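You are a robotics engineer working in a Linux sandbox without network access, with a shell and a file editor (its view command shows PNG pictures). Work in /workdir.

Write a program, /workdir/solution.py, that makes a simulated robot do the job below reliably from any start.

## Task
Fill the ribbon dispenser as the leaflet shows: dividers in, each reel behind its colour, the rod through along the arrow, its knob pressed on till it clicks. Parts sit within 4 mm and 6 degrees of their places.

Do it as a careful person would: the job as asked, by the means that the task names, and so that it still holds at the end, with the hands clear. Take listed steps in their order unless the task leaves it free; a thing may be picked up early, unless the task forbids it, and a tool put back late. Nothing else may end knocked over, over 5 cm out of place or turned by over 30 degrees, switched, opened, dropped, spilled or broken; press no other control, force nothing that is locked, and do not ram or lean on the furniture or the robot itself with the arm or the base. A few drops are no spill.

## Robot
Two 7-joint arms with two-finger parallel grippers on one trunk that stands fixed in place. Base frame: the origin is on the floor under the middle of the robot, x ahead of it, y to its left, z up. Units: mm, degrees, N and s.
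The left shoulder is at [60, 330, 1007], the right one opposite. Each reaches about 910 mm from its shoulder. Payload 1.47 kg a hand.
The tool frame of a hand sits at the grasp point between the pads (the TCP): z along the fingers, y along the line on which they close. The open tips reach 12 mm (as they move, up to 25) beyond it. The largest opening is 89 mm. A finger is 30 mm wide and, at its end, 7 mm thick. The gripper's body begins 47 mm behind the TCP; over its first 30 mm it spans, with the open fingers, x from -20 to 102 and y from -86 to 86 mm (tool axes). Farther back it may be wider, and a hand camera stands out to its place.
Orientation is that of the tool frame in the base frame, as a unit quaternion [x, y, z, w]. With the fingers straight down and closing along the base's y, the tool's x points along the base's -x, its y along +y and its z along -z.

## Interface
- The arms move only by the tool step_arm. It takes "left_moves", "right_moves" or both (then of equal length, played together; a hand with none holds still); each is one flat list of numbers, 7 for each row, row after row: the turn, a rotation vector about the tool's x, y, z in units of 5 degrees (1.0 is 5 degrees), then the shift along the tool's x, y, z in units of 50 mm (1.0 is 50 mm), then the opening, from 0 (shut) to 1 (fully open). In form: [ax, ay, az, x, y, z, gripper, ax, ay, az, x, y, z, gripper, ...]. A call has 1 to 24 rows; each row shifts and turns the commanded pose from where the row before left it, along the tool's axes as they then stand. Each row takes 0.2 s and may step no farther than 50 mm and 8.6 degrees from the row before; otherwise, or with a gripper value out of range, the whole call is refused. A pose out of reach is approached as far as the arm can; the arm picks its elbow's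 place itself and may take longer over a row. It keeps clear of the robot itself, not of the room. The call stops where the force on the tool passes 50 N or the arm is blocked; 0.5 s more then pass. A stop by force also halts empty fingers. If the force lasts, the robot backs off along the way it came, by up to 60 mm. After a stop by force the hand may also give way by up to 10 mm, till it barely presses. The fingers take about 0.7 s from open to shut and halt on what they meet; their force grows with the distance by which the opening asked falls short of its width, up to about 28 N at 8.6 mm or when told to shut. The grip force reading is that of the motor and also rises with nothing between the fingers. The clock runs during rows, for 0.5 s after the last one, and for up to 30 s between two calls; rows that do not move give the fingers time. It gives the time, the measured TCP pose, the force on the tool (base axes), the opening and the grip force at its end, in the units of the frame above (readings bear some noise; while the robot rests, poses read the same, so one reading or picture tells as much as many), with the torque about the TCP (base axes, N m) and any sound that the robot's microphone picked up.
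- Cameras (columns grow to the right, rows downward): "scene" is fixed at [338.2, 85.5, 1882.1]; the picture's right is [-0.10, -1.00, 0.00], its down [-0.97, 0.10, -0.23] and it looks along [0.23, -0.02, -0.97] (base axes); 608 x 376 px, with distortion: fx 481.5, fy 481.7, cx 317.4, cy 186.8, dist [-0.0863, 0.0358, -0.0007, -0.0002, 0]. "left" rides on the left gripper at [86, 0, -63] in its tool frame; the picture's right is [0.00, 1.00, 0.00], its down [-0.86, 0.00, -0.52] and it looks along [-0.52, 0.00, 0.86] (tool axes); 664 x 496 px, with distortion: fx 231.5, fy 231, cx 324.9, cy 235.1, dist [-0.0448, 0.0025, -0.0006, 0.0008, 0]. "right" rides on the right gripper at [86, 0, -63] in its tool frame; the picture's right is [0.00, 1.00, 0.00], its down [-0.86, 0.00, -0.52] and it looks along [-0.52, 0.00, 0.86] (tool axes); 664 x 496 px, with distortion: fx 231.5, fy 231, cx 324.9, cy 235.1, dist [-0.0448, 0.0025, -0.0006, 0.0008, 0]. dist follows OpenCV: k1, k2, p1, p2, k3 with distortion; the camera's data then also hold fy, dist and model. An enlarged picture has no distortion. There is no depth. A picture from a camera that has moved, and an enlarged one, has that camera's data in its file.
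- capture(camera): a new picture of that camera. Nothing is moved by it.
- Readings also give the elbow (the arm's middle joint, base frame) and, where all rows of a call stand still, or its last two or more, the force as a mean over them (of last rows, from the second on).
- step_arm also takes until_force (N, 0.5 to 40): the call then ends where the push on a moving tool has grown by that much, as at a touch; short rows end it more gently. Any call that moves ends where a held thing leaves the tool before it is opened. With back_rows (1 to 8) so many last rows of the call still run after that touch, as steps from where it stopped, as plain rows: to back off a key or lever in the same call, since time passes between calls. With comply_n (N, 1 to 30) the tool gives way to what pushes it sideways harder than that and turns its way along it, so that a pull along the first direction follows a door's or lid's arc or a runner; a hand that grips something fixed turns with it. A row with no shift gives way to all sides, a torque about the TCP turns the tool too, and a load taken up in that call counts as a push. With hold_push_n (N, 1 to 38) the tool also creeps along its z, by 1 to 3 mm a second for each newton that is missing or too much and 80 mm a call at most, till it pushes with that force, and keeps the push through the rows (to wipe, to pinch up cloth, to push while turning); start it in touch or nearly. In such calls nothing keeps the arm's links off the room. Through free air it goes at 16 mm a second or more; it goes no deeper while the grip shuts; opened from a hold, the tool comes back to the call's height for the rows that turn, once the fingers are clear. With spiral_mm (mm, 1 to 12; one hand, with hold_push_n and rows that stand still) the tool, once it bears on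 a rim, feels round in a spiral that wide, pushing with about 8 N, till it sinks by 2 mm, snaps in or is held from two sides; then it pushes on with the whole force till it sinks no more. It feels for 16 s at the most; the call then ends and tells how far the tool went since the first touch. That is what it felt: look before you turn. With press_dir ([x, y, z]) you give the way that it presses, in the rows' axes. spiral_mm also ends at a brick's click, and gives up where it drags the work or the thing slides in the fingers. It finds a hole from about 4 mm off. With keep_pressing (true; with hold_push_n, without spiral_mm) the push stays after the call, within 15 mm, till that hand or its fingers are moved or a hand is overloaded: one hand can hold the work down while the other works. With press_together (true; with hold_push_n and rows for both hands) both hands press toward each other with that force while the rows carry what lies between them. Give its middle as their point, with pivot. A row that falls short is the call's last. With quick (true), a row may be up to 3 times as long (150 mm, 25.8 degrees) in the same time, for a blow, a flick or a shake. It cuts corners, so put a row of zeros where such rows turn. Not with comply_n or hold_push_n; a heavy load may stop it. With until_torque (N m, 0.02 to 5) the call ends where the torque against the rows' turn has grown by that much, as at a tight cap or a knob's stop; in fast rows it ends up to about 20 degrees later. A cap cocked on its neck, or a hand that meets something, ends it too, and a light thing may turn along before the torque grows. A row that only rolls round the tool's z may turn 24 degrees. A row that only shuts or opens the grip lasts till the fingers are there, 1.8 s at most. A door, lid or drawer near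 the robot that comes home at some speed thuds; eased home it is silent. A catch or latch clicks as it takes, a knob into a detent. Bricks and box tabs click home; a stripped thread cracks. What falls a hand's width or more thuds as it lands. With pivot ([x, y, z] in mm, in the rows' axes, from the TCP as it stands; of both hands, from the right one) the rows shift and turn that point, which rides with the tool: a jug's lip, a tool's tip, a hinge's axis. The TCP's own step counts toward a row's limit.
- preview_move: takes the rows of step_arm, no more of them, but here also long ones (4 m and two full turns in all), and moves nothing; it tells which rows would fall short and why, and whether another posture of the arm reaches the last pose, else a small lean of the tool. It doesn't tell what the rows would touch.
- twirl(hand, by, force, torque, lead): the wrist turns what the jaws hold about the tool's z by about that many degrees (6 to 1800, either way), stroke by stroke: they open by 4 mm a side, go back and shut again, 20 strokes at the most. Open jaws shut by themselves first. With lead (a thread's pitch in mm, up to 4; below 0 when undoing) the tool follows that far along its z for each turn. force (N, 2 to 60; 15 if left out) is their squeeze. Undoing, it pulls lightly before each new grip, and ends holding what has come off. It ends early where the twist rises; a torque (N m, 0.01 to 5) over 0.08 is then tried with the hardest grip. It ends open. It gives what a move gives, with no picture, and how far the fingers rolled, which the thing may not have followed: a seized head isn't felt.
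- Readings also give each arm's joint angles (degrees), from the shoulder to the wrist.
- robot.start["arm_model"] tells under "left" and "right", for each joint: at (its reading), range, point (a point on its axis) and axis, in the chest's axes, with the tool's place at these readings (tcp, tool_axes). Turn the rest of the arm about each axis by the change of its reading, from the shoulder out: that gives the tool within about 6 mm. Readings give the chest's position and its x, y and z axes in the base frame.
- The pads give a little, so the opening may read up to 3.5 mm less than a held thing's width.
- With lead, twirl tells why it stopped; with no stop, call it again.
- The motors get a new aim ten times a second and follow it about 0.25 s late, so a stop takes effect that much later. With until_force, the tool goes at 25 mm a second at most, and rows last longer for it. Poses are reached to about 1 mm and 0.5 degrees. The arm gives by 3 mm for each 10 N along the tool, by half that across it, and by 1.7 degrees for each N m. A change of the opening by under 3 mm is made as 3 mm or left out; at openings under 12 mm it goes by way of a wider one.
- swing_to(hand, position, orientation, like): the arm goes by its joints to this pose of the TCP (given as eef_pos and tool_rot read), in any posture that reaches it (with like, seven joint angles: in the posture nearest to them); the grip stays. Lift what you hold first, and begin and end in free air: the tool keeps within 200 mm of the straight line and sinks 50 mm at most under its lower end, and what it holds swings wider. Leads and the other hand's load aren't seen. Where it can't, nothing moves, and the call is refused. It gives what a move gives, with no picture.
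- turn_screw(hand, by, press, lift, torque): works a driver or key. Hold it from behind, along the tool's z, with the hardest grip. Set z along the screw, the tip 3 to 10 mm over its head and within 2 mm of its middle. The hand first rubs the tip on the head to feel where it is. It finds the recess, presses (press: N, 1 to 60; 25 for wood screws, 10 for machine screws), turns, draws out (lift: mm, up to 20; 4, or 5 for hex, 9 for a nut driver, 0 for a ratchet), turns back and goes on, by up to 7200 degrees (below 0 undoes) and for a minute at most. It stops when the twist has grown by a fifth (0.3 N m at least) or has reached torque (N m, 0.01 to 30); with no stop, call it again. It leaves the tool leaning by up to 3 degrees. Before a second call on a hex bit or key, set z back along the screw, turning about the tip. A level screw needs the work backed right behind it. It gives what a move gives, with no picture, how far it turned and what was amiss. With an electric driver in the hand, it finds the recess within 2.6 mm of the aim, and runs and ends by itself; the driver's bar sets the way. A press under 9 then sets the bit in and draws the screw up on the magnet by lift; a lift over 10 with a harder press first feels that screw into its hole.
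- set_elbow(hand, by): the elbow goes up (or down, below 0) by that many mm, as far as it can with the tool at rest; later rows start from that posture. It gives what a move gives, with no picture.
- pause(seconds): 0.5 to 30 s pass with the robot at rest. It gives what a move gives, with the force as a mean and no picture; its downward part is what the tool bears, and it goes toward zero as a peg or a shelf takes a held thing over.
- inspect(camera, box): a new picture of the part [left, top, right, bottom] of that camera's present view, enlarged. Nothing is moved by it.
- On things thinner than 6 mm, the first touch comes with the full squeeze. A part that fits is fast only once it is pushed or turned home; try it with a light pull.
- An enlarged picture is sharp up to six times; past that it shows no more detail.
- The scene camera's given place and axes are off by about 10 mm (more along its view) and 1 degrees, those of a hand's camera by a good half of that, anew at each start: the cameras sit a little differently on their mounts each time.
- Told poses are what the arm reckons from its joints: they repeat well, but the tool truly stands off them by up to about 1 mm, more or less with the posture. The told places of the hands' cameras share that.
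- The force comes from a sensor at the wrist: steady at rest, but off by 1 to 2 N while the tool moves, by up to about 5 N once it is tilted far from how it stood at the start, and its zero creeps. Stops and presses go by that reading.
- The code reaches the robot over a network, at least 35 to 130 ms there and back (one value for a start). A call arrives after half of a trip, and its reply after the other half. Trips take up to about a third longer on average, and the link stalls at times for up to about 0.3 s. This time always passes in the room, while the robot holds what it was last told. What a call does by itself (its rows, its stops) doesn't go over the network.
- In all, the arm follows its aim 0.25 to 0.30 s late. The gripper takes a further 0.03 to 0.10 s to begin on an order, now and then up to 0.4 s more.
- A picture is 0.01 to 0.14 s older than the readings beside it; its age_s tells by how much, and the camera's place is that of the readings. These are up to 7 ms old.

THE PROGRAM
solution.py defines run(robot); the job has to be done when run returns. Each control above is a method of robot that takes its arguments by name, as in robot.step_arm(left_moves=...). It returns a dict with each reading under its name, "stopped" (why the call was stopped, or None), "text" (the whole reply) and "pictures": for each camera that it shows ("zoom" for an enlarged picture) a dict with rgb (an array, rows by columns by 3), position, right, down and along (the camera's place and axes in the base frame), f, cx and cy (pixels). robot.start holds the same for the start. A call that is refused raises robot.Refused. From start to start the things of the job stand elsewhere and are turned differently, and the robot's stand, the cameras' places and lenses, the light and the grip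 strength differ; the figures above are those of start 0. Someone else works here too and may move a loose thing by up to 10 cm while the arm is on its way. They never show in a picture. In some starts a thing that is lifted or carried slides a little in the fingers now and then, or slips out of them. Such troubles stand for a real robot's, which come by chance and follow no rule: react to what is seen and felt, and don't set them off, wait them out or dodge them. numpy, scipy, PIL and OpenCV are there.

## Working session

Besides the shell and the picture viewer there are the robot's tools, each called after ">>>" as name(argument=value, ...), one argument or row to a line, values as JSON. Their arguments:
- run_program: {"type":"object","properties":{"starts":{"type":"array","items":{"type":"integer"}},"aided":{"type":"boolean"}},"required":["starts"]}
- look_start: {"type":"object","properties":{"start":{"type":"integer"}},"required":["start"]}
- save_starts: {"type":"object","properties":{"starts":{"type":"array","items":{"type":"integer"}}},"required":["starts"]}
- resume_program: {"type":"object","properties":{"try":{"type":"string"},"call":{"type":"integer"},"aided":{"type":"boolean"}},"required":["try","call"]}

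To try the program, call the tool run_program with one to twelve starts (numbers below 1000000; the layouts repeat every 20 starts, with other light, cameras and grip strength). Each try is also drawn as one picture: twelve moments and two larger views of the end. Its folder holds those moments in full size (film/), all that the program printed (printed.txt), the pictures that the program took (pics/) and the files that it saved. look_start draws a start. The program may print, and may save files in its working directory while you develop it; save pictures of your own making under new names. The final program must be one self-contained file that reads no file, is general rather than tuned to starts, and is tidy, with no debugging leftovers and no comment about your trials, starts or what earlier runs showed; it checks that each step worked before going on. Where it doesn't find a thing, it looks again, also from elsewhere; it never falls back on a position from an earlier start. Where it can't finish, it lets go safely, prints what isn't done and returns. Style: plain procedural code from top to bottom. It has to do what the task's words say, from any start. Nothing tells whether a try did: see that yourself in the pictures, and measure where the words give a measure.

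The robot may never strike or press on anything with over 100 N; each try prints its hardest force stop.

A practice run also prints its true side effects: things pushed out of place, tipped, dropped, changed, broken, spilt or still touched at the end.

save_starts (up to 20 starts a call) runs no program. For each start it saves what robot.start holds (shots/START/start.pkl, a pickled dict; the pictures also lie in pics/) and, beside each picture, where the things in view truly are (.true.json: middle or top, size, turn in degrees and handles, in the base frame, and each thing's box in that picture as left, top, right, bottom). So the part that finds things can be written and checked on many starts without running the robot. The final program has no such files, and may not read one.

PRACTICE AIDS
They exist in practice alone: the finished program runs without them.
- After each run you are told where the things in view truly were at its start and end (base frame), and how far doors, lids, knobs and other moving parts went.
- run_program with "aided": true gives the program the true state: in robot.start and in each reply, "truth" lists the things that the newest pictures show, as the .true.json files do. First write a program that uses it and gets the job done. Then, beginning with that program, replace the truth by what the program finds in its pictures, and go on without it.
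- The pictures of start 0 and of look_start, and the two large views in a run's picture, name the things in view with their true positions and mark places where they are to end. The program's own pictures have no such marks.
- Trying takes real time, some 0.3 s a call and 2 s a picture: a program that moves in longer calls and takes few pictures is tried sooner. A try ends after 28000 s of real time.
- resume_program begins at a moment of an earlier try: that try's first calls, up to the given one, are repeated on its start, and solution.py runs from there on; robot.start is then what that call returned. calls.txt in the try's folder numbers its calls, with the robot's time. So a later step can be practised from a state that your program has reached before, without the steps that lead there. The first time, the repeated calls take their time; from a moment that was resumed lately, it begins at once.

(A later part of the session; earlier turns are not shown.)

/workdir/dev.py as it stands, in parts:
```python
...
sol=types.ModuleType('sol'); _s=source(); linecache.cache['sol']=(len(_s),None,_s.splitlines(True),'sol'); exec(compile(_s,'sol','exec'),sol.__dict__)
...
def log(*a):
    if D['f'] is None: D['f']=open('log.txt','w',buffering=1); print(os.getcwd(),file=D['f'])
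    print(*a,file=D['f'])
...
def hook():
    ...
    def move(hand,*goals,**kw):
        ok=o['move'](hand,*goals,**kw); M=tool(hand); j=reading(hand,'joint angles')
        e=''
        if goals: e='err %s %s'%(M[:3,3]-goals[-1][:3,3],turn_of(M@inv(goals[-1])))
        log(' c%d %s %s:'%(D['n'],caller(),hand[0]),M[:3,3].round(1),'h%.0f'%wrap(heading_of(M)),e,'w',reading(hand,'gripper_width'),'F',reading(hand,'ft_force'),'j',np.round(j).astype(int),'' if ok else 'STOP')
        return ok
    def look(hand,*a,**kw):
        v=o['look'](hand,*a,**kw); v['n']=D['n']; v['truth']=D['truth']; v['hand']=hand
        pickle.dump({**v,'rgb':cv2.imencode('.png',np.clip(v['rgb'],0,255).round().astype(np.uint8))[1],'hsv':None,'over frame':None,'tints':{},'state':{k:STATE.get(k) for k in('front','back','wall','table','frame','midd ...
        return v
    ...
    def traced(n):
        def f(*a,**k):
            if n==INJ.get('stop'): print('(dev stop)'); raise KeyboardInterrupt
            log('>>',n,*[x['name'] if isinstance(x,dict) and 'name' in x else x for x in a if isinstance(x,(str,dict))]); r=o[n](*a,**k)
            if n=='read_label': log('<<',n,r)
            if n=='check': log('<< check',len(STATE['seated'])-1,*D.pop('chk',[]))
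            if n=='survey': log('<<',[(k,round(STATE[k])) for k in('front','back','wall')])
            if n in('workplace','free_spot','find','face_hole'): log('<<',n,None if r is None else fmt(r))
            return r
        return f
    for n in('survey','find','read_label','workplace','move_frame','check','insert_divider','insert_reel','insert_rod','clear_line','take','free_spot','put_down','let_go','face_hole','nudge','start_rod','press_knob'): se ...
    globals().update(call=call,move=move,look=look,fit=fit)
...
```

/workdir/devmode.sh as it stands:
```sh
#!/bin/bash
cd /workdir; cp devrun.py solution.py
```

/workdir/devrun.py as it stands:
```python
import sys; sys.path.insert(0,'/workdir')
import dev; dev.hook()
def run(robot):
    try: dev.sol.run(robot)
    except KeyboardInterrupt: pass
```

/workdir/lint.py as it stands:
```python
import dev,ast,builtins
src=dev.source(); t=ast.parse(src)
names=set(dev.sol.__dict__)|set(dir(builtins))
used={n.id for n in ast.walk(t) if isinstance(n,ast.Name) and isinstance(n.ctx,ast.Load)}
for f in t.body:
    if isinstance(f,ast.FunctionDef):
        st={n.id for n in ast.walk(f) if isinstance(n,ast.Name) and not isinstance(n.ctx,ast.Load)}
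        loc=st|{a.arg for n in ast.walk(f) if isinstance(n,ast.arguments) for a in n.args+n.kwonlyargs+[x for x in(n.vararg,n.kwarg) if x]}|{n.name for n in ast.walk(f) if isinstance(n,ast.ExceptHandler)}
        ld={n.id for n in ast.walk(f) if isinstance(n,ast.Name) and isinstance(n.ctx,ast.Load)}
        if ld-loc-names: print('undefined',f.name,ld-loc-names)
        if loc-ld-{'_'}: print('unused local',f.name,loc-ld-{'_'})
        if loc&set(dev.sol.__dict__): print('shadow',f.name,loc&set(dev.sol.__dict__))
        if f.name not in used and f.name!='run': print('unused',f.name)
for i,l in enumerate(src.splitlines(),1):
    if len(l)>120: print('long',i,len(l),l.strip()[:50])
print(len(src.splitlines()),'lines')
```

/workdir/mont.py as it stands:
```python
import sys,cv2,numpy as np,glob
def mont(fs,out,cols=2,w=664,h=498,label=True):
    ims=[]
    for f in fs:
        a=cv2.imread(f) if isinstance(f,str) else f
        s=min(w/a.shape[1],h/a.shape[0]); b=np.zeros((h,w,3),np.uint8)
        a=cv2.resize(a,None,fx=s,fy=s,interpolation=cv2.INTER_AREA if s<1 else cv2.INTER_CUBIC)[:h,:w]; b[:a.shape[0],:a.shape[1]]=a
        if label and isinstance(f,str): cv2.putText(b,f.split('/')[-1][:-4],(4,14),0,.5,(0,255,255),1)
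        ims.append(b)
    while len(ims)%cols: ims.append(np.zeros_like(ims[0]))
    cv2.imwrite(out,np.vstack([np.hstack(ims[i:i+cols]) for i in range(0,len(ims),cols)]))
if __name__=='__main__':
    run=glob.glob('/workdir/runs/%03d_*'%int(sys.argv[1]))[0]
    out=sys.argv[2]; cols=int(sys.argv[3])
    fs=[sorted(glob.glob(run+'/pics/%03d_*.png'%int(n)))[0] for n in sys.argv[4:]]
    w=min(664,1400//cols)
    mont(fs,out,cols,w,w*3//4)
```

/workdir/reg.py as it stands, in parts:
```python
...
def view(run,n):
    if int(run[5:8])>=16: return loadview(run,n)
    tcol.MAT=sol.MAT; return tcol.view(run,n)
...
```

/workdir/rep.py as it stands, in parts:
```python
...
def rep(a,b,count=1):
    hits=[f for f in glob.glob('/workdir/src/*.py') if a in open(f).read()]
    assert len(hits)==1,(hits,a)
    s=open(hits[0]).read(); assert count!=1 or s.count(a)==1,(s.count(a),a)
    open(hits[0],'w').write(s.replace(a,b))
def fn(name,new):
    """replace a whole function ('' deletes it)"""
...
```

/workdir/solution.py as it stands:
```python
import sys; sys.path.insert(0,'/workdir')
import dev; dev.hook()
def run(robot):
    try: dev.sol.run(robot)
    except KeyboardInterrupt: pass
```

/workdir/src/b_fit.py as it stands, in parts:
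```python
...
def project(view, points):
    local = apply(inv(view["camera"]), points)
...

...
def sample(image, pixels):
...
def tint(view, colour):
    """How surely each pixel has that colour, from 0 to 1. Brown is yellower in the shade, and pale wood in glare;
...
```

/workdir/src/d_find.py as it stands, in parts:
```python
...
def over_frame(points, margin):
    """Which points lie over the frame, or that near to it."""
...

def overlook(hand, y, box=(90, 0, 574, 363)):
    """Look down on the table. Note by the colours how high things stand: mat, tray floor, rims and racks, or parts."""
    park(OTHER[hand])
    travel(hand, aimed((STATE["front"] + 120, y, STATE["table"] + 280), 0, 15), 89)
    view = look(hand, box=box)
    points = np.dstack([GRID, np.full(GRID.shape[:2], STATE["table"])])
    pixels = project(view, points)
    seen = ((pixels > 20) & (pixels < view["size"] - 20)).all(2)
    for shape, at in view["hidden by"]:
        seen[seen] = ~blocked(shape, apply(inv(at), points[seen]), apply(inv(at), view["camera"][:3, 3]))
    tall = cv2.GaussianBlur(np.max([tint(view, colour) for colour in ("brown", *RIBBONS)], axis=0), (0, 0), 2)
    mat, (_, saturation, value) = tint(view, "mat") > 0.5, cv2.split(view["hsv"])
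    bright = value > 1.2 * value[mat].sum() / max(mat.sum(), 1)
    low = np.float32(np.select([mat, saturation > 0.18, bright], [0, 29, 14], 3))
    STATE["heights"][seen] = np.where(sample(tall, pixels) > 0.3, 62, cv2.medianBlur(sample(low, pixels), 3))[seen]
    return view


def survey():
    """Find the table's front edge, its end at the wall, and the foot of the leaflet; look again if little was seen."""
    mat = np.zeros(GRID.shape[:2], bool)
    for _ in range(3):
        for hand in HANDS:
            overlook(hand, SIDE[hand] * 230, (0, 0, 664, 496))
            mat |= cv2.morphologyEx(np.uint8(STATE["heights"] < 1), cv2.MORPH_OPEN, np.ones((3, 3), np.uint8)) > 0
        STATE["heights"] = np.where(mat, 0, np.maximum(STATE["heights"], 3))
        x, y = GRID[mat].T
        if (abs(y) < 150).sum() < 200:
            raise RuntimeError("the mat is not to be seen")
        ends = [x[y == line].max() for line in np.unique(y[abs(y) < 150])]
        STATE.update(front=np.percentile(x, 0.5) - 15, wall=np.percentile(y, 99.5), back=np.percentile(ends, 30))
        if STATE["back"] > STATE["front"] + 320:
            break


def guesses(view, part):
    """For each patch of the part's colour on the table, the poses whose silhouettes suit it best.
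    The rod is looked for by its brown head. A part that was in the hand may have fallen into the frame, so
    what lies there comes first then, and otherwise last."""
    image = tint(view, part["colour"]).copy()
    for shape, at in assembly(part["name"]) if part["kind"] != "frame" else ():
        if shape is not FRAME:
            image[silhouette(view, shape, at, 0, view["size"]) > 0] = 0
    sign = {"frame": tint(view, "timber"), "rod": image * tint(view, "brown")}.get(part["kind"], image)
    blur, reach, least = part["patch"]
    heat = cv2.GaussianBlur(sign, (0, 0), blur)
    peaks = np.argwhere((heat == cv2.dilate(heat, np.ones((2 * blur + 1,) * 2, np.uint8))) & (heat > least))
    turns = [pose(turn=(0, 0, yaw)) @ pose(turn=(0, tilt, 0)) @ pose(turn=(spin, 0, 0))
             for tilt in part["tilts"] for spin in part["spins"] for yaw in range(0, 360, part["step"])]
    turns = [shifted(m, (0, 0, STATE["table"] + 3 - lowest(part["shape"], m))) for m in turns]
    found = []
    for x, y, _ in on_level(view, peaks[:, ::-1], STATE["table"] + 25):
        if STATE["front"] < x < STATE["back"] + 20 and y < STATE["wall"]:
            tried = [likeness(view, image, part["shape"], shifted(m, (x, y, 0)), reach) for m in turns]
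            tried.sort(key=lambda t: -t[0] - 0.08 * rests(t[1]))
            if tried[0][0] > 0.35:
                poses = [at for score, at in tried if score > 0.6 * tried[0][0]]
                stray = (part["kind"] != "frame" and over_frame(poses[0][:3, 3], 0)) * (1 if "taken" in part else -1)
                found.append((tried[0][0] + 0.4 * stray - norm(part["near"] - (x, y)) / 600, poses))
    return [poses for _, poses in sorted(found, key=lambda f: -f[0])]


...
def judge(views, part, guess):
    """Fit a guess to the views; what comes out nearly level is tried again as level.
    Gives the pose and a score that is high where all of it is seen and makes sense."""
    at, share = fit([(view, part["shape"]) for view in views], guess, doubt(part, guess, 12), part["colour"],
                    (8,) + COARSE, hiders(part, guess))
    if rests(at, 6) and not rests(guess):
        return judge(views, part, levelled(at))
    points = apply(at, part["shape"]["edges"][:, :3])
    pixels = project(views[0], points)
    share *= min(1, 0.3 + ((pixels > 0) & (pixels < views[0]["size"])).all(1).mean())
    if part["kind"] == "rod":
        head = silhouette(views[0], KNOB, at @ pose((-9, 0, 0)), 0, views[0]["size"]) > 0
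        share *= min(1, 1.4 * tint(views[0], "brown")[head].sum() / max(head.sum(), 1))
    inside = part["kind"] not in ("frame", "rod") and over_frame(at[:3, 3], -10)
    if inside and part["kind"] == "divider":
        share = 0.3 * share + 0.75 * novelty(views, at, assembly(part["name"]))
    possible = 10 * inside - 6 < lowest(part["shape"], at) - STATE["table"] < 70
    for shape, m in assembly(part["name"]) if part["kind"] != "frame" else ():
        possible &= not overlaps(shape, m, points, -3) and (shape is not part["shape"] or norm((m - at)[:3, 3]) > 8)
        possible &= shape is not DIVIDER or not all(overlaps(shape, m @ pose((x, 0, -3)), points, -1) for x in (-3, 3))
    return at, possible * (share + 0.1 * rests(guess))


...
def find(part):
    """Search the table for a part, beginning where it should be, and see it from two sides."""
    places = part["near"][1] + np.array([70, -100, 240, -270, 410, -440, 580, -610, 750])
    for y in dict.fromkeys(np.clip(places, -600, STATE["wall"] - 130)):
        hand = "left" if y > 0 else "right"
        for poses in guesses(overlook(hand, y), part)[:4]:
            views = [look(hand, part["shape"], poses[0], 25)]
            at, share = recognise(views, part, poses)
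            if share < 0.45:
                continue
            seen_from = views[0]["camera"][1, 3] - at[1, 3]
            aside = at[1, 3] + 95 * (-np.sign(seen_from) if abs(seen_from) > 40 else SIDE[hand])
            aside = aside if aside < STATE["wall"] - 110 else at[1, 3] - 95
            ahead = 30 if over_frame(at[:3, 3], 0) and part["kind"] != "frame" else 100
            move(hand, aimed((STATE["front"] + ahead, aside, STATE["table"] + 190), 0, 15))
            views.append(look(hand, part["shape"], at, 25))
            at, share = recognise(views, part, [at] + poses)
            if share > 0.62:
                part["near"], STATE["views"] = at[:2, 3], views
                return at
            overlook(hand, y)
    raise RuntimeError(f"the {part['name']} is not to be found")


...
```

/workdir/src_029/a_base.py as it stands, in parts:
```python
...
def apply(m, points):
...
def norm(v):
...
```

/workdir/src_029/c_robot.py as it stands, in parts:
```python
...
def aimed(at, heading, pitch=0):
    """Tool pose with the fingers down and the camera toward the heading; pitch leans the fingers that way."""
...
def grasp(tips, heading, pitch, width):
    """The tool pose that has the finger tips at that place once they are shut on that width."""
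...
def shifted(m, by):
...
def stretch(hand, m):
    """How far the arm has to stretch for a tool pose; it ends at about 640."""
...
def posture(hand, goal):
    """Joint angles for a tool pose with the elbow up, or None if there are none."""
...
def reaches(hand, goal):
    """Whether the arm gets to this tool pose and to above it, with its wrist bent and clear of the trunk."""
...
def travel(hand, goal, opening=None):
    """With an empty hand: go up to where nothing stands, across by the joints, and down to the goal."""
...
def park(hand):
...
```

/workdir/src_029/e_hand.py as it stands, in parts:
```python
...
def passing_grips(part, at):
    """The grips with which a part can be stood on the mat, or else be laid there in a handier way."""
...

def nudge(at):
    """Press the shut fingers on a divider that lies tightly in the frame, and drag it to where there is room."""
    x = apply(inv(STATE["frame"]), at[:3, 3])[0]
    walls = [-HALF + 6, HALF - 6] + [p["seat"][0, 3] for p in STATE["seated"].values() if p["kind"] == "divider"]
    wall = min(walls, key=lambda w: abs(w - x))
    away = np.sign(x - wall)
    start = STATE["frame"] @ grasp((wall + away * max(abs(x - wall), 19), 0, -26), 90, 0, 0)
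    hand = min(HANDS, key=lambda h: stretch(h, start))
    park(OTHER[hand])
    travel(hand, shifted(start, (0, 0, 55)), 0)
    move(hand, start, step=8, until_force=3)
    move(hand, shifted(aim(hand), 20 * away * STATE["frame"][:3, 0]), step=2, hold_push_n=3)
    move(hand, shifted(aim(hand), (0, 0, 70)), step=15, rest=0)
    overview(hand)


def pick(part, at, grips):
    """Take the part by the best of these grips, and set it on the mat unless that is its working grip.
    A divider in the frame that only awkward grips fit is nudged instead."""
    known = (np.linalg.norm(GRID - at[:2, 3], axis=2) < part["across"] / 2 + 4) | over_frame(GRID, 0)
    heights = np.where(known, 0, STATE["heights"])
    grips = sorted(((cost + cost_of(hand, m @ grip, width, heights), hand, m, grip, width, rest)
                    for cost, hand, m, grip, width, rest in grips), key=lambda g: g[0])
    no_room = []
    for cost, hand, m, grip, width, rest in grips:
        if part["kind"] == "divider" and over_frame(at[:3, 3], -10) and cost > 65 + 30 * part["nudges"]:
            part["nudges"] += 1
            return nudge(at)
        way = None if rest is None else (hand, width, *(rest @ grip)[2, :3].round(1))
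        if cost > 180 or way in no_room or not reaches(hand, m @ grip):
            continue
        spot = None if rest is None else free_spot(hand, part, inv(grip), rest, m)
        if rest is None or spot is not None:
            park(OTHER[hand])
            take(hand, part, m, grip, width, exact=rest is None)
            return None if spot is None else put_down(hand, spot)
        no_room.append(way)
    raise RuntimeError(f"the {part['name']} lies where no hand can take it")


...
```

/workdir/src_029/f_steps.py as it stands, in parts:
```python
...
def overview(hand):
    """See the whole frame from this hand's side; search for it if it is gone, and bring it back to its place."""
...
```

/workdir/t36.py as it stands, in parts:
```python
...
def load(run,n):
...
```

View /workdir/my/m.jpg

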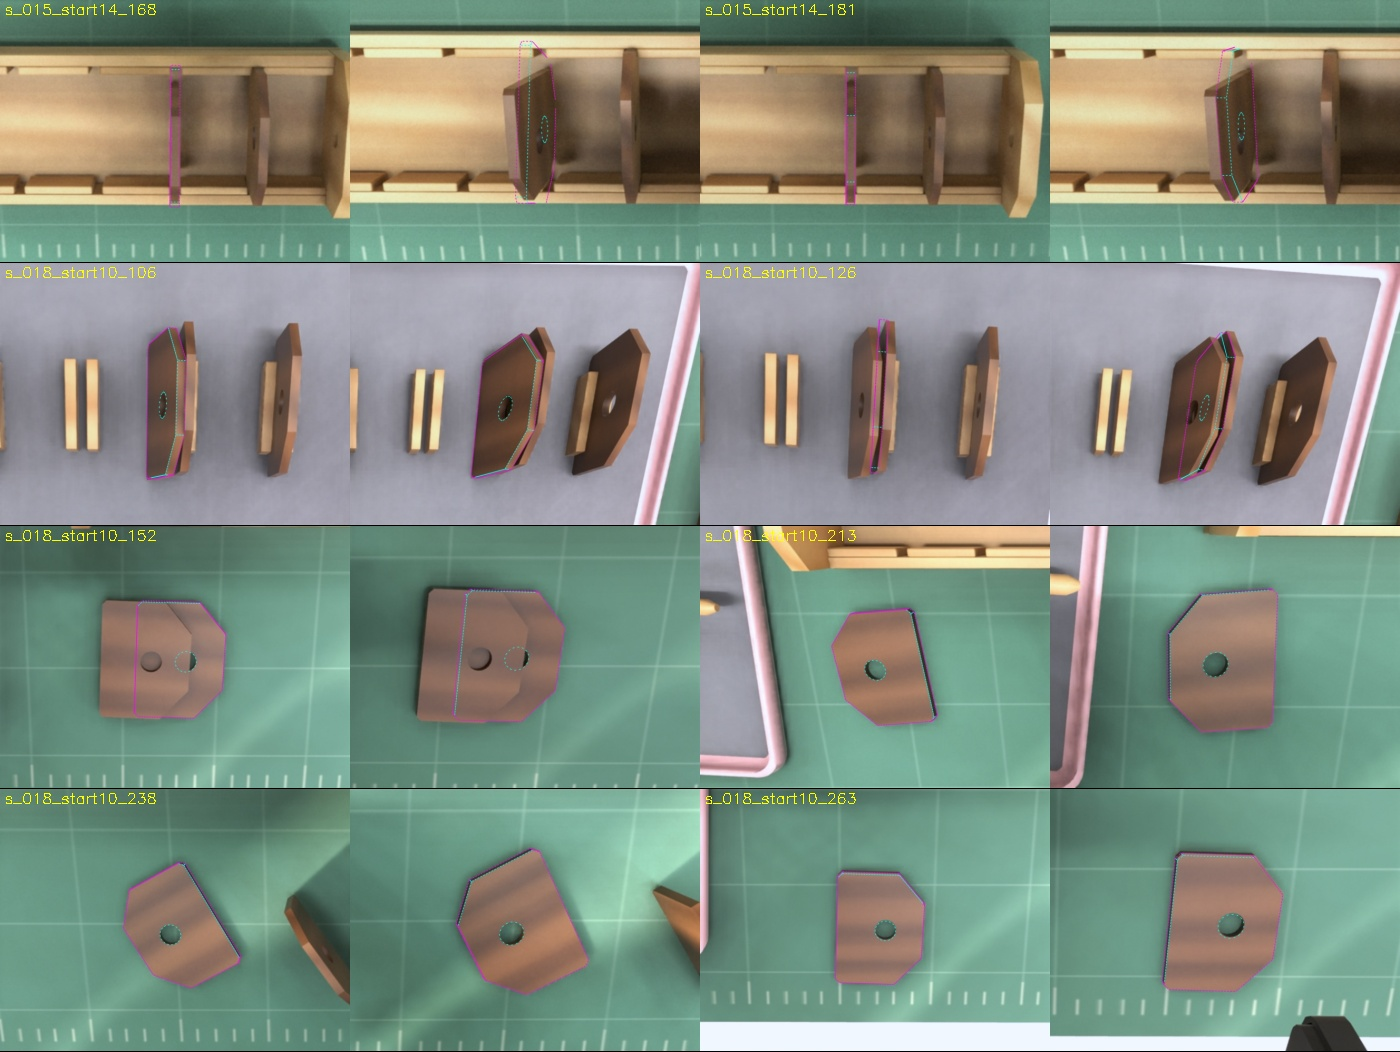

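```bash
cd /workdir && cat rep.py && python3 - <<'E'
from rep import *
fn("nudge",'''def nudge(at):
    """Press the shut fingers on a divider that lies in the frame, and drag it toward the middle."""
    x = apply(inv(STATE["frame"]), at[:3, 3])[0]
    start = STATE["frame"] @ grasp((np.clip(x, 25 - HALF, HALF - 25), 0, -26), 90, 0, 0)
    hand = min(HANDS, key=lambda h: stretch(h, start))
    park(OTHER[hand])
    travel(hand, shifted(start, (0, 0, 55)), 0)
    move(hand, start, step=8, until_force=3)
    move(hand, shifted(aim(hand), -20 * np.sign(x) * STATE["frame"][:3, 0]), step=2, hold_push_n=3)
    move(hand, shifted(aim(hand), (0, 0, 70)), step=15, rest=0)
    overview(hand)


def make_room(part, at):
    """For a divider that has fallen into the frame: stand the nearest seated one on the mat, or else nudge it."""
    seats = [(norm((STATE["frame"] @ other["seat"] - at)[:2, 3]), name) for name, other in STATE["seated"].items()
             if other["kind"] == "divider"]
    if not seats or min(seats)[0] > 100:
        part["nudges"] += 1
        return nudge(at)
    other = STATE["seated"].pop(min(seats)[1])
    other["home"], seat = False, STATE["frame"] @ other["seat"]
    pick(other, seat, passing_grips(other, seat))
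    overview("left")
''')
rep('''    A divider in the frame that only awkward grips fit is nudged instead."""''','''    For a divider in the frame that only awkward grips fit, make room instead."""''')
rep('''            part["nudges"] += 1
            return nudge(at)
        way =''','''            return make_room(part, at)
        way =''')
rep('''def overlook(hand, y, box=(90, 0, 574, 363)):''','''def overlook(hand, y, ahead=120, box=(90, 0, 574, 363)):''')
rep('''aimed((STATE["front"] + 120, y, STATE["table"] + 280), 0, 15), 89)''','''aimed((STATE["front"] + ahead, y, STATE["table"] + 280), 0, 27 - ahead / 10), 89)''')
rep('''overlook(hand, SIDE[hand] * 230, (0, 0, 664, 496))''','''overlook(hand, SIDE[hand] * 230, box=(0, 0, 664, 496))''')
rep('''    """Find the table's front edge, its end at the wall, and the foot of the leaflet; look again if little was seen."""''','''    """Find the table's front edge, its two ends and the foot of the leaflet; look again if little was seen."""''')
rep('''        STATE.update(front=np.percentile(x, 0.5) - 15, wall=np.percentile(y, 99.5), back=np.percentile(ends, 30))''','''        STATE.update(front=np.percentile(x, 0.5) - 15, back=np.percentile(ends, 30), wall=np.percentile(y, 99.5),
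                     end=np.percentile(y, 0.2) - 15)''')
rep('''STATE["back"] + 20 and y < STATE["wall"]:''','''STATE["back"] + 20 and STATE["end"] < y < STATE["wall"]:''')
rep('''    for y in dict.fromkeys(np.clip(places, -600, STATE["wall"] - 130)):
        hand = "left" if y > 0 else "right"
        for poses in guesses(overlook(hand, y), part)[:4]:''','''    for ahead, y in product((120, 20), dict.fromkeys(np.clip(places, STATE["end"] + 130, STATE["wall"] - 130))):
        hand = "left" if y > 0 else "right"
        for poses in guesses(overlook(hand, y, ahead), part)[:4]:''')
rep('''            ahead = 30 if over_frame(at[:3, 3], 0) and part["kind"] != "frame" else 100
            move(hand, aimed((STATE["front"] + ahead, aside, STATE["table"] + 190), 0, 15))''','''            inside = over_frame(at[:3, 3], 0) and part["kind"] != "frame"
            move(hand, aimed((STATE["front"] + (30 if inside else 100), aside, STATE["table"] + 190), 0, 15))''')
rep('''                return at
            overlook(hand, y)''','''                return at
            overlook(hand, y, ahead)''')
E
python3 lint.py; sed -i "s/('front','back','wall','table','frame','middle','workplace')/('front','back','wall','end','table','frame','middle','workplace')/; s/for k in('front','back','wall')\]/for k in('front','back','wall','end')]/; s/'nudge','start_rod'/'nudge','make_room','start_rod'/" dev.py; cat reg.py; grep -h "^<< \[('front" runs/029_*/log.txt runs/028*/log.txt | awk 'NR%2==1'
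```

```text
import glob,re
def rep(a,b,count=1):
    hits=[f for f in glob.glob('/workdir/src/*.py') if a in open(f).read()]
    assert len(hits)==1,(hits,a)
    s=open(hits[0]).read(); assert count!=1 or s.count(a)==1,(s.count(a),a)
    open(hits[0],'w').write(s.replace(a,b))
def fn(name,new):
    """replace a whole function ('' deletes it)"""
    for f in glob.glob('/workdir/src/*.py'):
        s=open(f).read(); m=re.search(r'^def %s\(.*?(?=^\S|\Z)'%name,s,re.S|re.M)
        if m:
            tail=re.search(r'\n*\Z',m.group(0)).group(0)
            open(f,'w').write(s[:m.start()]+(new.strip('\n')+tail if new else '')+s[m.end():]); return
    raise KeyError(name)
1624 lines
"""regression helpers on saved views"""
import dev,glob,re,sys,tcol
from dev import *
from multiprocessing import Pool
from tcol import tpose
cv2.setNumThreads(1)
def view(run,n):
    if int(run[5:8])>=16: return loadview(run,n)
    tcol.MAT=sol.MAT; return tcol.view(run,n)
def setstate(v):
    S=sol.STATE; S.update({k:x for k,x in v['state'].items() if x is not None}); S['held']={}
    S['seated']={n:{**sol.KINDS[k],'name':n,'kind':k,'seat':s} for n,k,s in v['seated']}
def finds(run):
    L=open(run+'/log.txt').read()
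    for name,body in re.findall(r'>> find ([a-z 0-9]+)\n(.*?)(?=\n>>|\n<< find)',L,re.S):
        m=re.search(r'recognise \w+ pics \[(\d+)\]',body)
        if m: yield name,int(m.group(1))
def part_of(name,y):
    kind=next(k for k in sol.KINDS if k in name)
    p=sol.new_part(name,kind,0,y,**({'colour':name.split()[0]} if kind=='reel' else {})); return p
def error(v,part,at):
    key=part.get('colour') if part['kind']=='reel' else part['kind']
    T=[M for s,M,k in filter(None,map(tpose,v['truth'])) if k==key]
    if not T: return None
    M=min(T,key=lambda M:norm((M-at)[:3,3])); d=M[:3,0]@at[:3,0]
    return norm((M-at)[:3,3]),np.degrees(np.arccos(np.clip(d if key=='rod' else abs(d),-1,1)))
<< [('front', 441), ('back', 784), ('wall', 684)]
<< [('front', 441), ('back', 788), ('wall', 684)]
<< [('front', 289), ('back', 672), ('wall', 536)]
<< [('front', 341), ('back', 720), ('wall', 680)]
<< [('front', 389), ('back', 760), ('wall', 584)]
<< [('front', 289), ('back', 692), ('wall', 536)]
<< [('front', 389), ('back', 756), ('wall', 588)]
<< [('front', 489), ('back', 876), ('wall', 688)]
<< [('front', 441), ('back', 796), ('wall', 536)]
<< [('front', 441), ('back', 784), ('wall', 684)]
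<< [('front', 337), ('back', 720), ('wall', 688)]
<< [('front', 389), ('back', 780), ('wall', 536)]
<< [('front', 389), ('back', 744), ('wall', 732)]
<< [('front', 289), ('back', 656), ('wall', 536)]
<< [('front', 389), ('back', 768), ('wall', 636)]
<< [('front', 489), ('back', 868), ('wall', 536)]
<< [('front', 437), ('back', 784), ('wall', 584)]
```

```bash
cd /workdir && cat > t57.py <<'E'
from reg import *
import json
runs=sorted(glob.glob('runs/02[3-9]_*'))
seen=set()
for run in runs:
    s=int(run.split('start')[1])
    if s%20 in seen or not os.path.exists(run+'/log.txt'): continue
    seen.add(s%20)
    L=open(run+'/log.txt').read()
    m=re.search(r'>> survey(.*?)<< \[',L,re.S); cs=[int(c) for c in re.findall(r' c(\d+) ',m.group(1))]
    ns=[int(f[-7:-4]) for f in sorted(glob.glob(run+'/ov/*.pkl')) if cs[0]<int(f[-7:-4])<=cs[-1]+2][:2]
    ys=[]
    for n in ns:
        v=view(run,n); P=np.dstack([GRID,np.full(GRID.shape[:2],740.)]); px=project(v,P); ok=((px>20)&(px<v['size']-20)).all(2)
        mat=(sample(tint(v,'mat'),px)>.5)&ok; mat=cv2.morphologyEx(np.uint8(mat),cv2.MORPH_OPEN,np.ones((3,3),np.uint8))>0
        ys+=list(GRID[mat][:,1])
    T=[(float(y),n) for n,y in re.findall(r'TRUE \d+ ([a-z ]+?) \[[-\d.]+, ([-\d.]+),',L)]
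    print(run,ns,np.percentile(ys,[0,.2,.5,1]),min(T), min(t for t in T if 'satin' in t[1] or 'knob' in t[1]))
E
python3 t57.py
```

```text
runs/023_start100 [31, 36] [-624. -624. -620. -612.] (-335.0, 'purple satin reel') (-335.0, 'purple satin reel')
runs/023_start101 [31, 36] [-728. -724. -720. -712.] (-417.0, 'purple satin reel') (-417.0, 'purple satin reel')
runs/023_start102 [31, 36] [-624. -624. -616. -608.] (-335.0, 'yellow satin reel') (-335.0, 'yellow satin reel')
runs/023_start103 [31, 36] [-776. -772. -768. -756.] (-485.0, 'purple satin reel') (-485.0, 'purple satin reel')
runs/023_start104 [31, 36] [-576. -576. -572. -564.] (-271.0, 'purple satin reel') (-271.0, 'purple satin reel')
runs/023_start105 [31, 36] [-776. -772. -768. -756.] (-476.0, 'purple satin reel') (-476.0, 'purple satin reel')
runs/023_start106 [31, 36] [-676. -676. -668. -660.] (-385.0, 'purple satin reel') (-385.0, 'purple satin reel')
runs/023_start107 [31, 36] [-776.   -774.69 -768.   -760.  ] (-473.0, 'yellow satin reel') (-473.0, 'yellow satin reel')
runs/023_start108 [31, 36] [-728. -728. -724. -716.] (-414.0, 'purple satin reel') (-414.0, 'purple satin reel')
runs/023_start109 [31, 36] [-780. -776. -768. -760.] (-477.0, 'yellow satin reel') (-477.0, 'yellow satin reel')
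runs/023_start110 [31, 36] [-628. -628. -620. -612.] (-329.0, 'purple satin reel') (-329.0, 'purple satin reel')
runs/023_start111 [31, 36] [-728. -724. -720. -712.] (-412.0, 'purple satin reel') (-412.0, 'purple satin reel')
runs/024_start112 [31, 36] [-776. -772. -768. -756.] (-485.0, 'purple satin reel') (-485.0, 'purple satin reel')
runs/024_start113 [31, 36] [-728. -728. -720. -712.] (-429.0, 'purple satin reel') (-429.0, 'purple satin reel')
runs/024_start114 [31, 36] [-628. -628. -624. -620.] (-327.0, 'yellow satin reel') (-327.0, 'yellow satin reel')
runs/025_start115 [31, 36] [-780. -776. -772. -764.] (-468.0, 'purple satin reel') (-468.0, 'purple satin reel')
runs/025_start116 [31, 36] [-724. -724. -720. -716.] (-429.0, 'yellow satin reel') (-429.0, 'yellow satin reel')
runs/025_start117 [31, 36] [-776. -776. -768. -760.] (-471.0, 'purple satin reel') (-471.0, 'purple satin reel')
runs/025_start118 [31, 36] [-576. -576. -568. -560.] (-275.0, 'yellow satin reel') (-275.0, 'yellow satin reel')
runs/025_start119 [31, 36] [-628. -624. -620. -608.] (-335.0, 'purple satin reel') (-335.0, 'purple satin reel')
```

```bash
cd /workdir && python3 - <<'E'
from rep import *
rep("0, 27 - ahead / 10), 89)","0, 24 - 0.075 * ahead), 89)")
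rep("product((120, 20), dict","product((120, 50), dict")
E
cat > t58.py <<'E'
from dev import *
import types
st=pickle.load(open('shots/0/start.pkl','rb')); sol.STATE.update(robot=types.SimpleNamespace(start=st),table=740)
for front in (289,389,489):
  for ahead in (120,50):
    row=[]
    for y in (-660,-600,-400,-200,-1,1,200,400,600):
        h='left' if y>0 else 'right'; m=aimed((front+ahead,y,1020),0,24-.075*ahead); row.append('%d%s'%(stretch(h,m),'' if reaches(h,m) else '!' if posture(h,m) is not None else 'X'))
    print(front,ahead,*row)
E
python3 t58.py
```

```text
289 120 432 396 320 334 431 431 334 320 396
289 50 384 344 257 273 383 383 273 257 344
389 120 492 460 393 406 492 492 406 393 460
389 50 431 395 317 332 431 431 332 317 395
489 120 563 535 476 487 563 563 487 476 535
489 50 494 461 394 407 493 493 407 394 461
```

```bash
cd /workdir && echo '{"seed":7,"divider":0.3,"lift":0.3,"carry":1,"end":0.7,"max":2,"stop":"insert_reel"}' > inject.json && ./devmode.sh
```

```text
(no output)
```

>>> run_program(
  starts=[122,137,138,139],
  aided=true,
)

```text
start 122: the program ran to its end; ended at 1202 s after 683 calls; force stops 0; side effects: none; picture: runs/031_start122/film.png
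truly, at the start (base frame, mm): dispenser frame middle [521.0, 53.0, 768.0], turned -1.0 degrees; ribbon divider middle [587.0, 426.0, 768.0], turned -90.0 degrees; ribbon divider middle [587.0, 378.0, 768.0], turned -90.0 degrees; ribbon divider middle [587.0, 330.0, 768.0], turned -90.0 degrees; ribbon divider middle [587.0, 282.0, 768.0], turned -90.0 degrees; ribbon divider middle [587.0, 234.0, 768.0], turned -90.0 degrees; blue satin reel middle [557.0, -259.0, 771.0], turned -180.0 degrees; yellow satin reel middle [447.0, -335.0, 771.0], turned -180.0 degrees; red satin reel middle [447.0, -185.0, 771.0], turned -180.0 degrees; green satin reel middle [557.0, -184.0, 771.0], turned -180.0 degrees; purple satin reel middle [557.0, -334.0, 771.0], turned -180.0 degrees; orange satin reel middle [447.0, -260.0, 771.0], turned -180.0 degrees; ribbon rod middle [494.0, 330.0, 763.0], turned 0.0 degrees; rod end knob middle [435.0, 290.0, 762.0], turned -82.0 degrees; pink parts tray middle [535.0, 330.0, 752.0], turned -90.0 degrees; white reel tray middle [517.0, -260.0, 746.0], turned -90.0 degrees
truly, at the end (base frame, mm): dispenser frame middle [544.0, 24.0, 768.0], turned -90.0 degrees; ribbon divider middle [544.0, -14.0, 773.0], turned -90.0 degrees; ribbon divider middle [544.0, 62.0, 773.0], turned -90.0 degrees; ribbon divider middle [543.0, -52.0, 773.0], turned -90.0 degrees; ribbon divider middle [544.0, 100.0, 773.0], turned -90.0 degrees; ribbon divider middle [544.0, 23.0, 773.0], turned -90.0 degrees; blue satin reel middle [557.0, -259.0, 771.0], turned -180.0 degrees; yellow satin reel middle [447.0, -335.0, 771.0], turned -180.0 degrees; red satin reel middle [447.0, -185.0, 771.0], turned -180.0 degrees; green satin reel middle [557.0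, -184.0, 771.0], turned -180.0 degrees; purple satin reel middle [557.0, -334.0, 771.0], turned -180.0 degrees; orange satin reel middle [447.0, -260.0, 771.0], turned -180.0 degrees; ribbon rod middle [494.0, 331.0, 763.0], turned 0.0 degrees; rod end knob middle [435.0, 291.0, 762.0], turned -85.0 degrees; pink parts tray middle [535.0, 331.0, 752.0], turned -90.0 degrees; ribbon dispenser leaflet middle [829.0, 75.0, 873.0], turned -95.0 degrees
(injected drop: divider)
(injected drop: divider)
Trouble: the divider 2 slipped out.
Trouble: the divider 1 does not lie so that it can be put in.
(dev stop)

start 137: the program ran to its end; ended at 618 s after 361 calls; force stops 0; side effects: none; picture: runs/031_start137/film.png
truly, at the start (base frame, mm): dispenser frame middle [640.0, -93.0, 768.0], turned 14.0 degrees; ribbon divider middle [687.0, 276.0, 768.0], turned -90.0 degrees; ribbon divider middle [687.0, 228.0, 768.0], turned -90.0 degrees; ribbon divider middle [687.0, 180.0, 768.0], turned -90.0 degrees; ribbon divider middle [687.0, 132.0, 768.0], turned -90.0 degrees; ribbon divider middle [687.0, 84.0, 768.0], turned -90.0 degrees; blue satin reel middle [679.0, -396.0, 771.0], turned 177.0 degrees; yellow satin reel middle [565.0, -466.0, 771.0], turned 177.0 degrees; red satin reel middle [573.0, -316.0, 771.0], turned 177.0 degrees; green satin reel middle [683.0, -321.0, 771.0], turned 177.0 degrees; purple satin reel middle [675.0, -471.0, 771.0], turned 177.0 degrees; orange satin reel middle [569.0, -391.0, 771.0], turned 177.0 degrees; ribbon rod middle [594.0, 180.0, 763.0], turned 0.0 degrees; rod end knob middle [535.0, 140.0, 762.0], turned -82.0 degrees; white reel tray middle [639.0, -394.0, 746.0], turned -93.0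 degrees; ribbon dispenser leaflet middle [896.0, -106.0, 873.0], turned -90.0 degrees
truly, at the end (base frame, mm): dispenser frame middle [540.0, -117.0, 768.0], turned -90.0 degrees; ribbon divider middle [540.0, -79.0, 773.0], turned -90.0 degrees; ribbon divider middle [539.0, -41.0, 773.0], turned -90.0 degrees; ribbon divider middle [540.0, -117.0, 773.0], turned -90.0 degrees; ribbon divider middle [539.0, -193.0, 773.0], turned -90.0 degrees; ribbon divider middle [540.0, -155.0, 773.0], turned -90.0 degrees; blue satin reel middle [679.0, -396.0, 771.0], turned 177.0 degrees; yellow satin reel middle [565.0, -466.0, 771.0], turned 177.0 degrees; red satin reel middle [573.0, -316.0, 771.0], turned 177.0 degrees; green satin reel middle [683.0, -321.0, 771.0], turned 177.0 degrees; purple satin reel middle [675.0, -471.0, 771.0], turned 177.0 degrees; orange satin reel middle [569.0, -391.0, 771.0], turned 177.0 degrees; ribbon rod middle [595.0, 181.0, 763.0], turned 0.0 degrees; rod end knob middle [535.0, 140.0, 762.0], turned -85.0 degrees; pink parts tray middle [635.0, 179.0, 752.0], turned -90.0 degrees; white reel tray middle [639.0, -394.0, 746.0], turned -93.0 degrees
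(injected drop: divider)
(injected drop: divider)
Trouble: the divider 4 slipped out.
(dev stop)

start 138: the program ran to its end; ended at 941 s after 513 calls; force stops 0; side effects: none; picture: runs/031_start138/film.png
truly, at the start (base frame, mm): dispenser frame middle [464.0, 58.0, 768.0], turned 29.0 degrees; ribbon divider middle [537.0, 476.0, 768.0], turned -90.0 degrees; ribbon divider middle [537.0, 428.0, 768.0], turned -90.0 degrees; ribbon divider middle [537.0, 380.0, 768.0], turned -90.0 degrees; ribbon divider middle [537.0, 332.0, 768.0], turned -90.0 degrees; ribbon divider middle [537.0, 284.0, 768.0], turned -90.0 degrees; blue satin reel middle [523.0, -198.0, 771.0], turned -179.0 degrees; yellow satin reel middle [414.0, -275.0, 771.0], turned -179.0 degrees; red satin reel middle [412.0, -125.0, 771.0], turned -179.0 degrees; green satin reel middle [522.0, -123.0, 771.0], turned -179.0 degrees; purple satin reel middle [524.0, -273.0, 771.0], turned -179.0 degrees; orange satin reel middle [413.0, -200.0, 771.0], turned -179.0 degrees; ribbon rod middle [444.0, 380.0, 763.0], turned 0.0 degrees; rod end knob middle [385.0, 340.0, 762.0], turned -82.0 degrees; white reel tray middle [483.0, -199.0, 746.0], turned -89.0 degrees; pink parts tray middle [485.0, 380.0, 752.0], turned -90.0 degrees
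truly, at the end (base frame, mm): dispenser frame middle [496.0, 83.0, 768.0], turned -92.0 degrees; ribbon divider middle [497.0, 121.0, 773.0], turned -92.0 degrees; ribbon divider middle [495.0, 46.0, 773.0], turned -92.0 degrees; ribbon divider middle [496.0, 84.0, 773.0], turned -92.0 degrees; ribbon divider middle [497.0, 159.0, 773.0], turned -92.0 degrees; ribbon divider middle [493.0, 7.0, 773.0], turned -91.0 degrees; blue satin reel middle [523.0, -198.0, 771.0], turned -179.0 degrees; yellow satin reel middle [414.0, -275.0, 771.0], turned -179.0 degrees; red satin reel middle [412.0, -125.0, 771.0], turned -179.0 degrees; green satin reel middle [522.0, -123.0, 771.0], turned -179.0 degrees; purple satin reel middle [524.0, -273.0, 771.0], turned -179.0 degrees; orange satin reel middle [413.0, -200.0, 771.0], turned -179.0 degrees; ribbon rod middle [439.0, 380.0, 766.0], turned -5.0 degrees; rod end knob middle [385.0, 341.0, 762.0], turned -85.0 degrees; pink parts tray middle [485.0, 381.0, 752.0], turned -90.0 degrees; ribbon dispenser leaflet middle [746.0, 48.0, 873.0], turned -88.0 degrees
Trouble: the divider 1 slipped out.
Trouble: the divider 1 slipped out.
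(injected drop: divider)
Trouble: the divider 3 slipped out.
(injected drop: divider)
Trouble: the divider 2 slipped out.
(dev stop)

start 139: the program ran to its end; ended at 654 s after 378 calls; force stops 0; side effects: none; picture: runs/031_start139/film.png
truly, at the start (base frame, mm): dispenser frame middle [518.0, 16.0, 768.0], turned 34.0 degrees; ribbon divider middle [587.0, 426.0, 768.0], turned -90.0 degrees; ribbon divider middle [587.0, 378.0, 768.0], turned -90.0 degrees; ribbon divider middle [587.0, 330.0, 768.0], turned -90.0 degrees; ribbon divider middle [587.0, 282.0, 768.0], turned -90.0 degrees; ribbon divider middle [587.0, 234.0, 768.0], turned -90.0 degrees; blue satin reel middle [570.0, -260.0, 771.0], turned -180.0 degrees; yellow satin reel middle [460.0, -335.0, 771.0], turned -180.0 degrees; red satin reel middle [460.0, -185.0, 771.0], turned -180.0 degrees; green satin reel middle [570.0, -185.0, 771.0], turned -180.0 degrees; purple satin reel middle [570.0, -335.0, 771.0], turned -180.0 degrees; orange satin reel middle [460.0, -260.0, 771.0], turned -180.0 degrees; ribbon rod middle [494.0, 330.0, 763.0], turned 0.0 degrees; rod end knob middle [435.0, 290.0, 762.0], turned -82.0 degrees; white reel tray middle [530.0, -260.0, 746.0], turned -90.0 degrees; pink parts tray middle [535.0, 330.0, 752.0], turned -90.0 degrees
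truly, at the end (base frame, mm): dispenser frame middle [546.0, 28.0, 768.0], turned -90.0 degrees; ribbon divider middle [546.0, -10.0, 773.0], turned -90.0 degrees; ribbon divider middle [546.0, 66.0, 773.0], turned -90.0 degrees; ribbon divider middle [546.0, 28.0, 773.0], turned -90.0 degrees; ribbon divider middle [546.0, -48.0, 773.0], turned -90.0 degrees; ribbon divider middle [546.0, 103.0, 773.0], turned 90.0 degrees; blue satin reel middle [570.0, -260.0, 771.0], turned -180.0 degrees; yellow satin reel middle [460.0, -335.0, 771.0], turned -180.0 degrees; red satin reel middle [460.0, -185.0, 771.0], turned -180.0 degrees; green satin reel middle [570.0, -185.0, 771.0], turned -180.0 degrees; purple satin reel middle [570.0, -335.0, 771.0], turned -180.0 degrees; orange satin reel middle [460.0, -260.0, 771.0], turned -180.0 degrees; ribbon rod middle [494.0, 331.0, 763.0], turned 0.0 degrees; rod end knob middle [435.0, 291.0, 762.0], turned -85.0 degrees; pink parts tray middle [535.0, 332.0, 752.0], turned -90.0 degrees; ribbon dispenser leaflet middle [827.0, 96.0, 873.0], turned -78.0 degrees
Trouble: the divider 1 slipped out.
(injected drop: divider)
(injected drop: divider)
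Trouble: the divider 1 slipped out.
Trouble: the divider 1 slipped out.
(dev stop)
```

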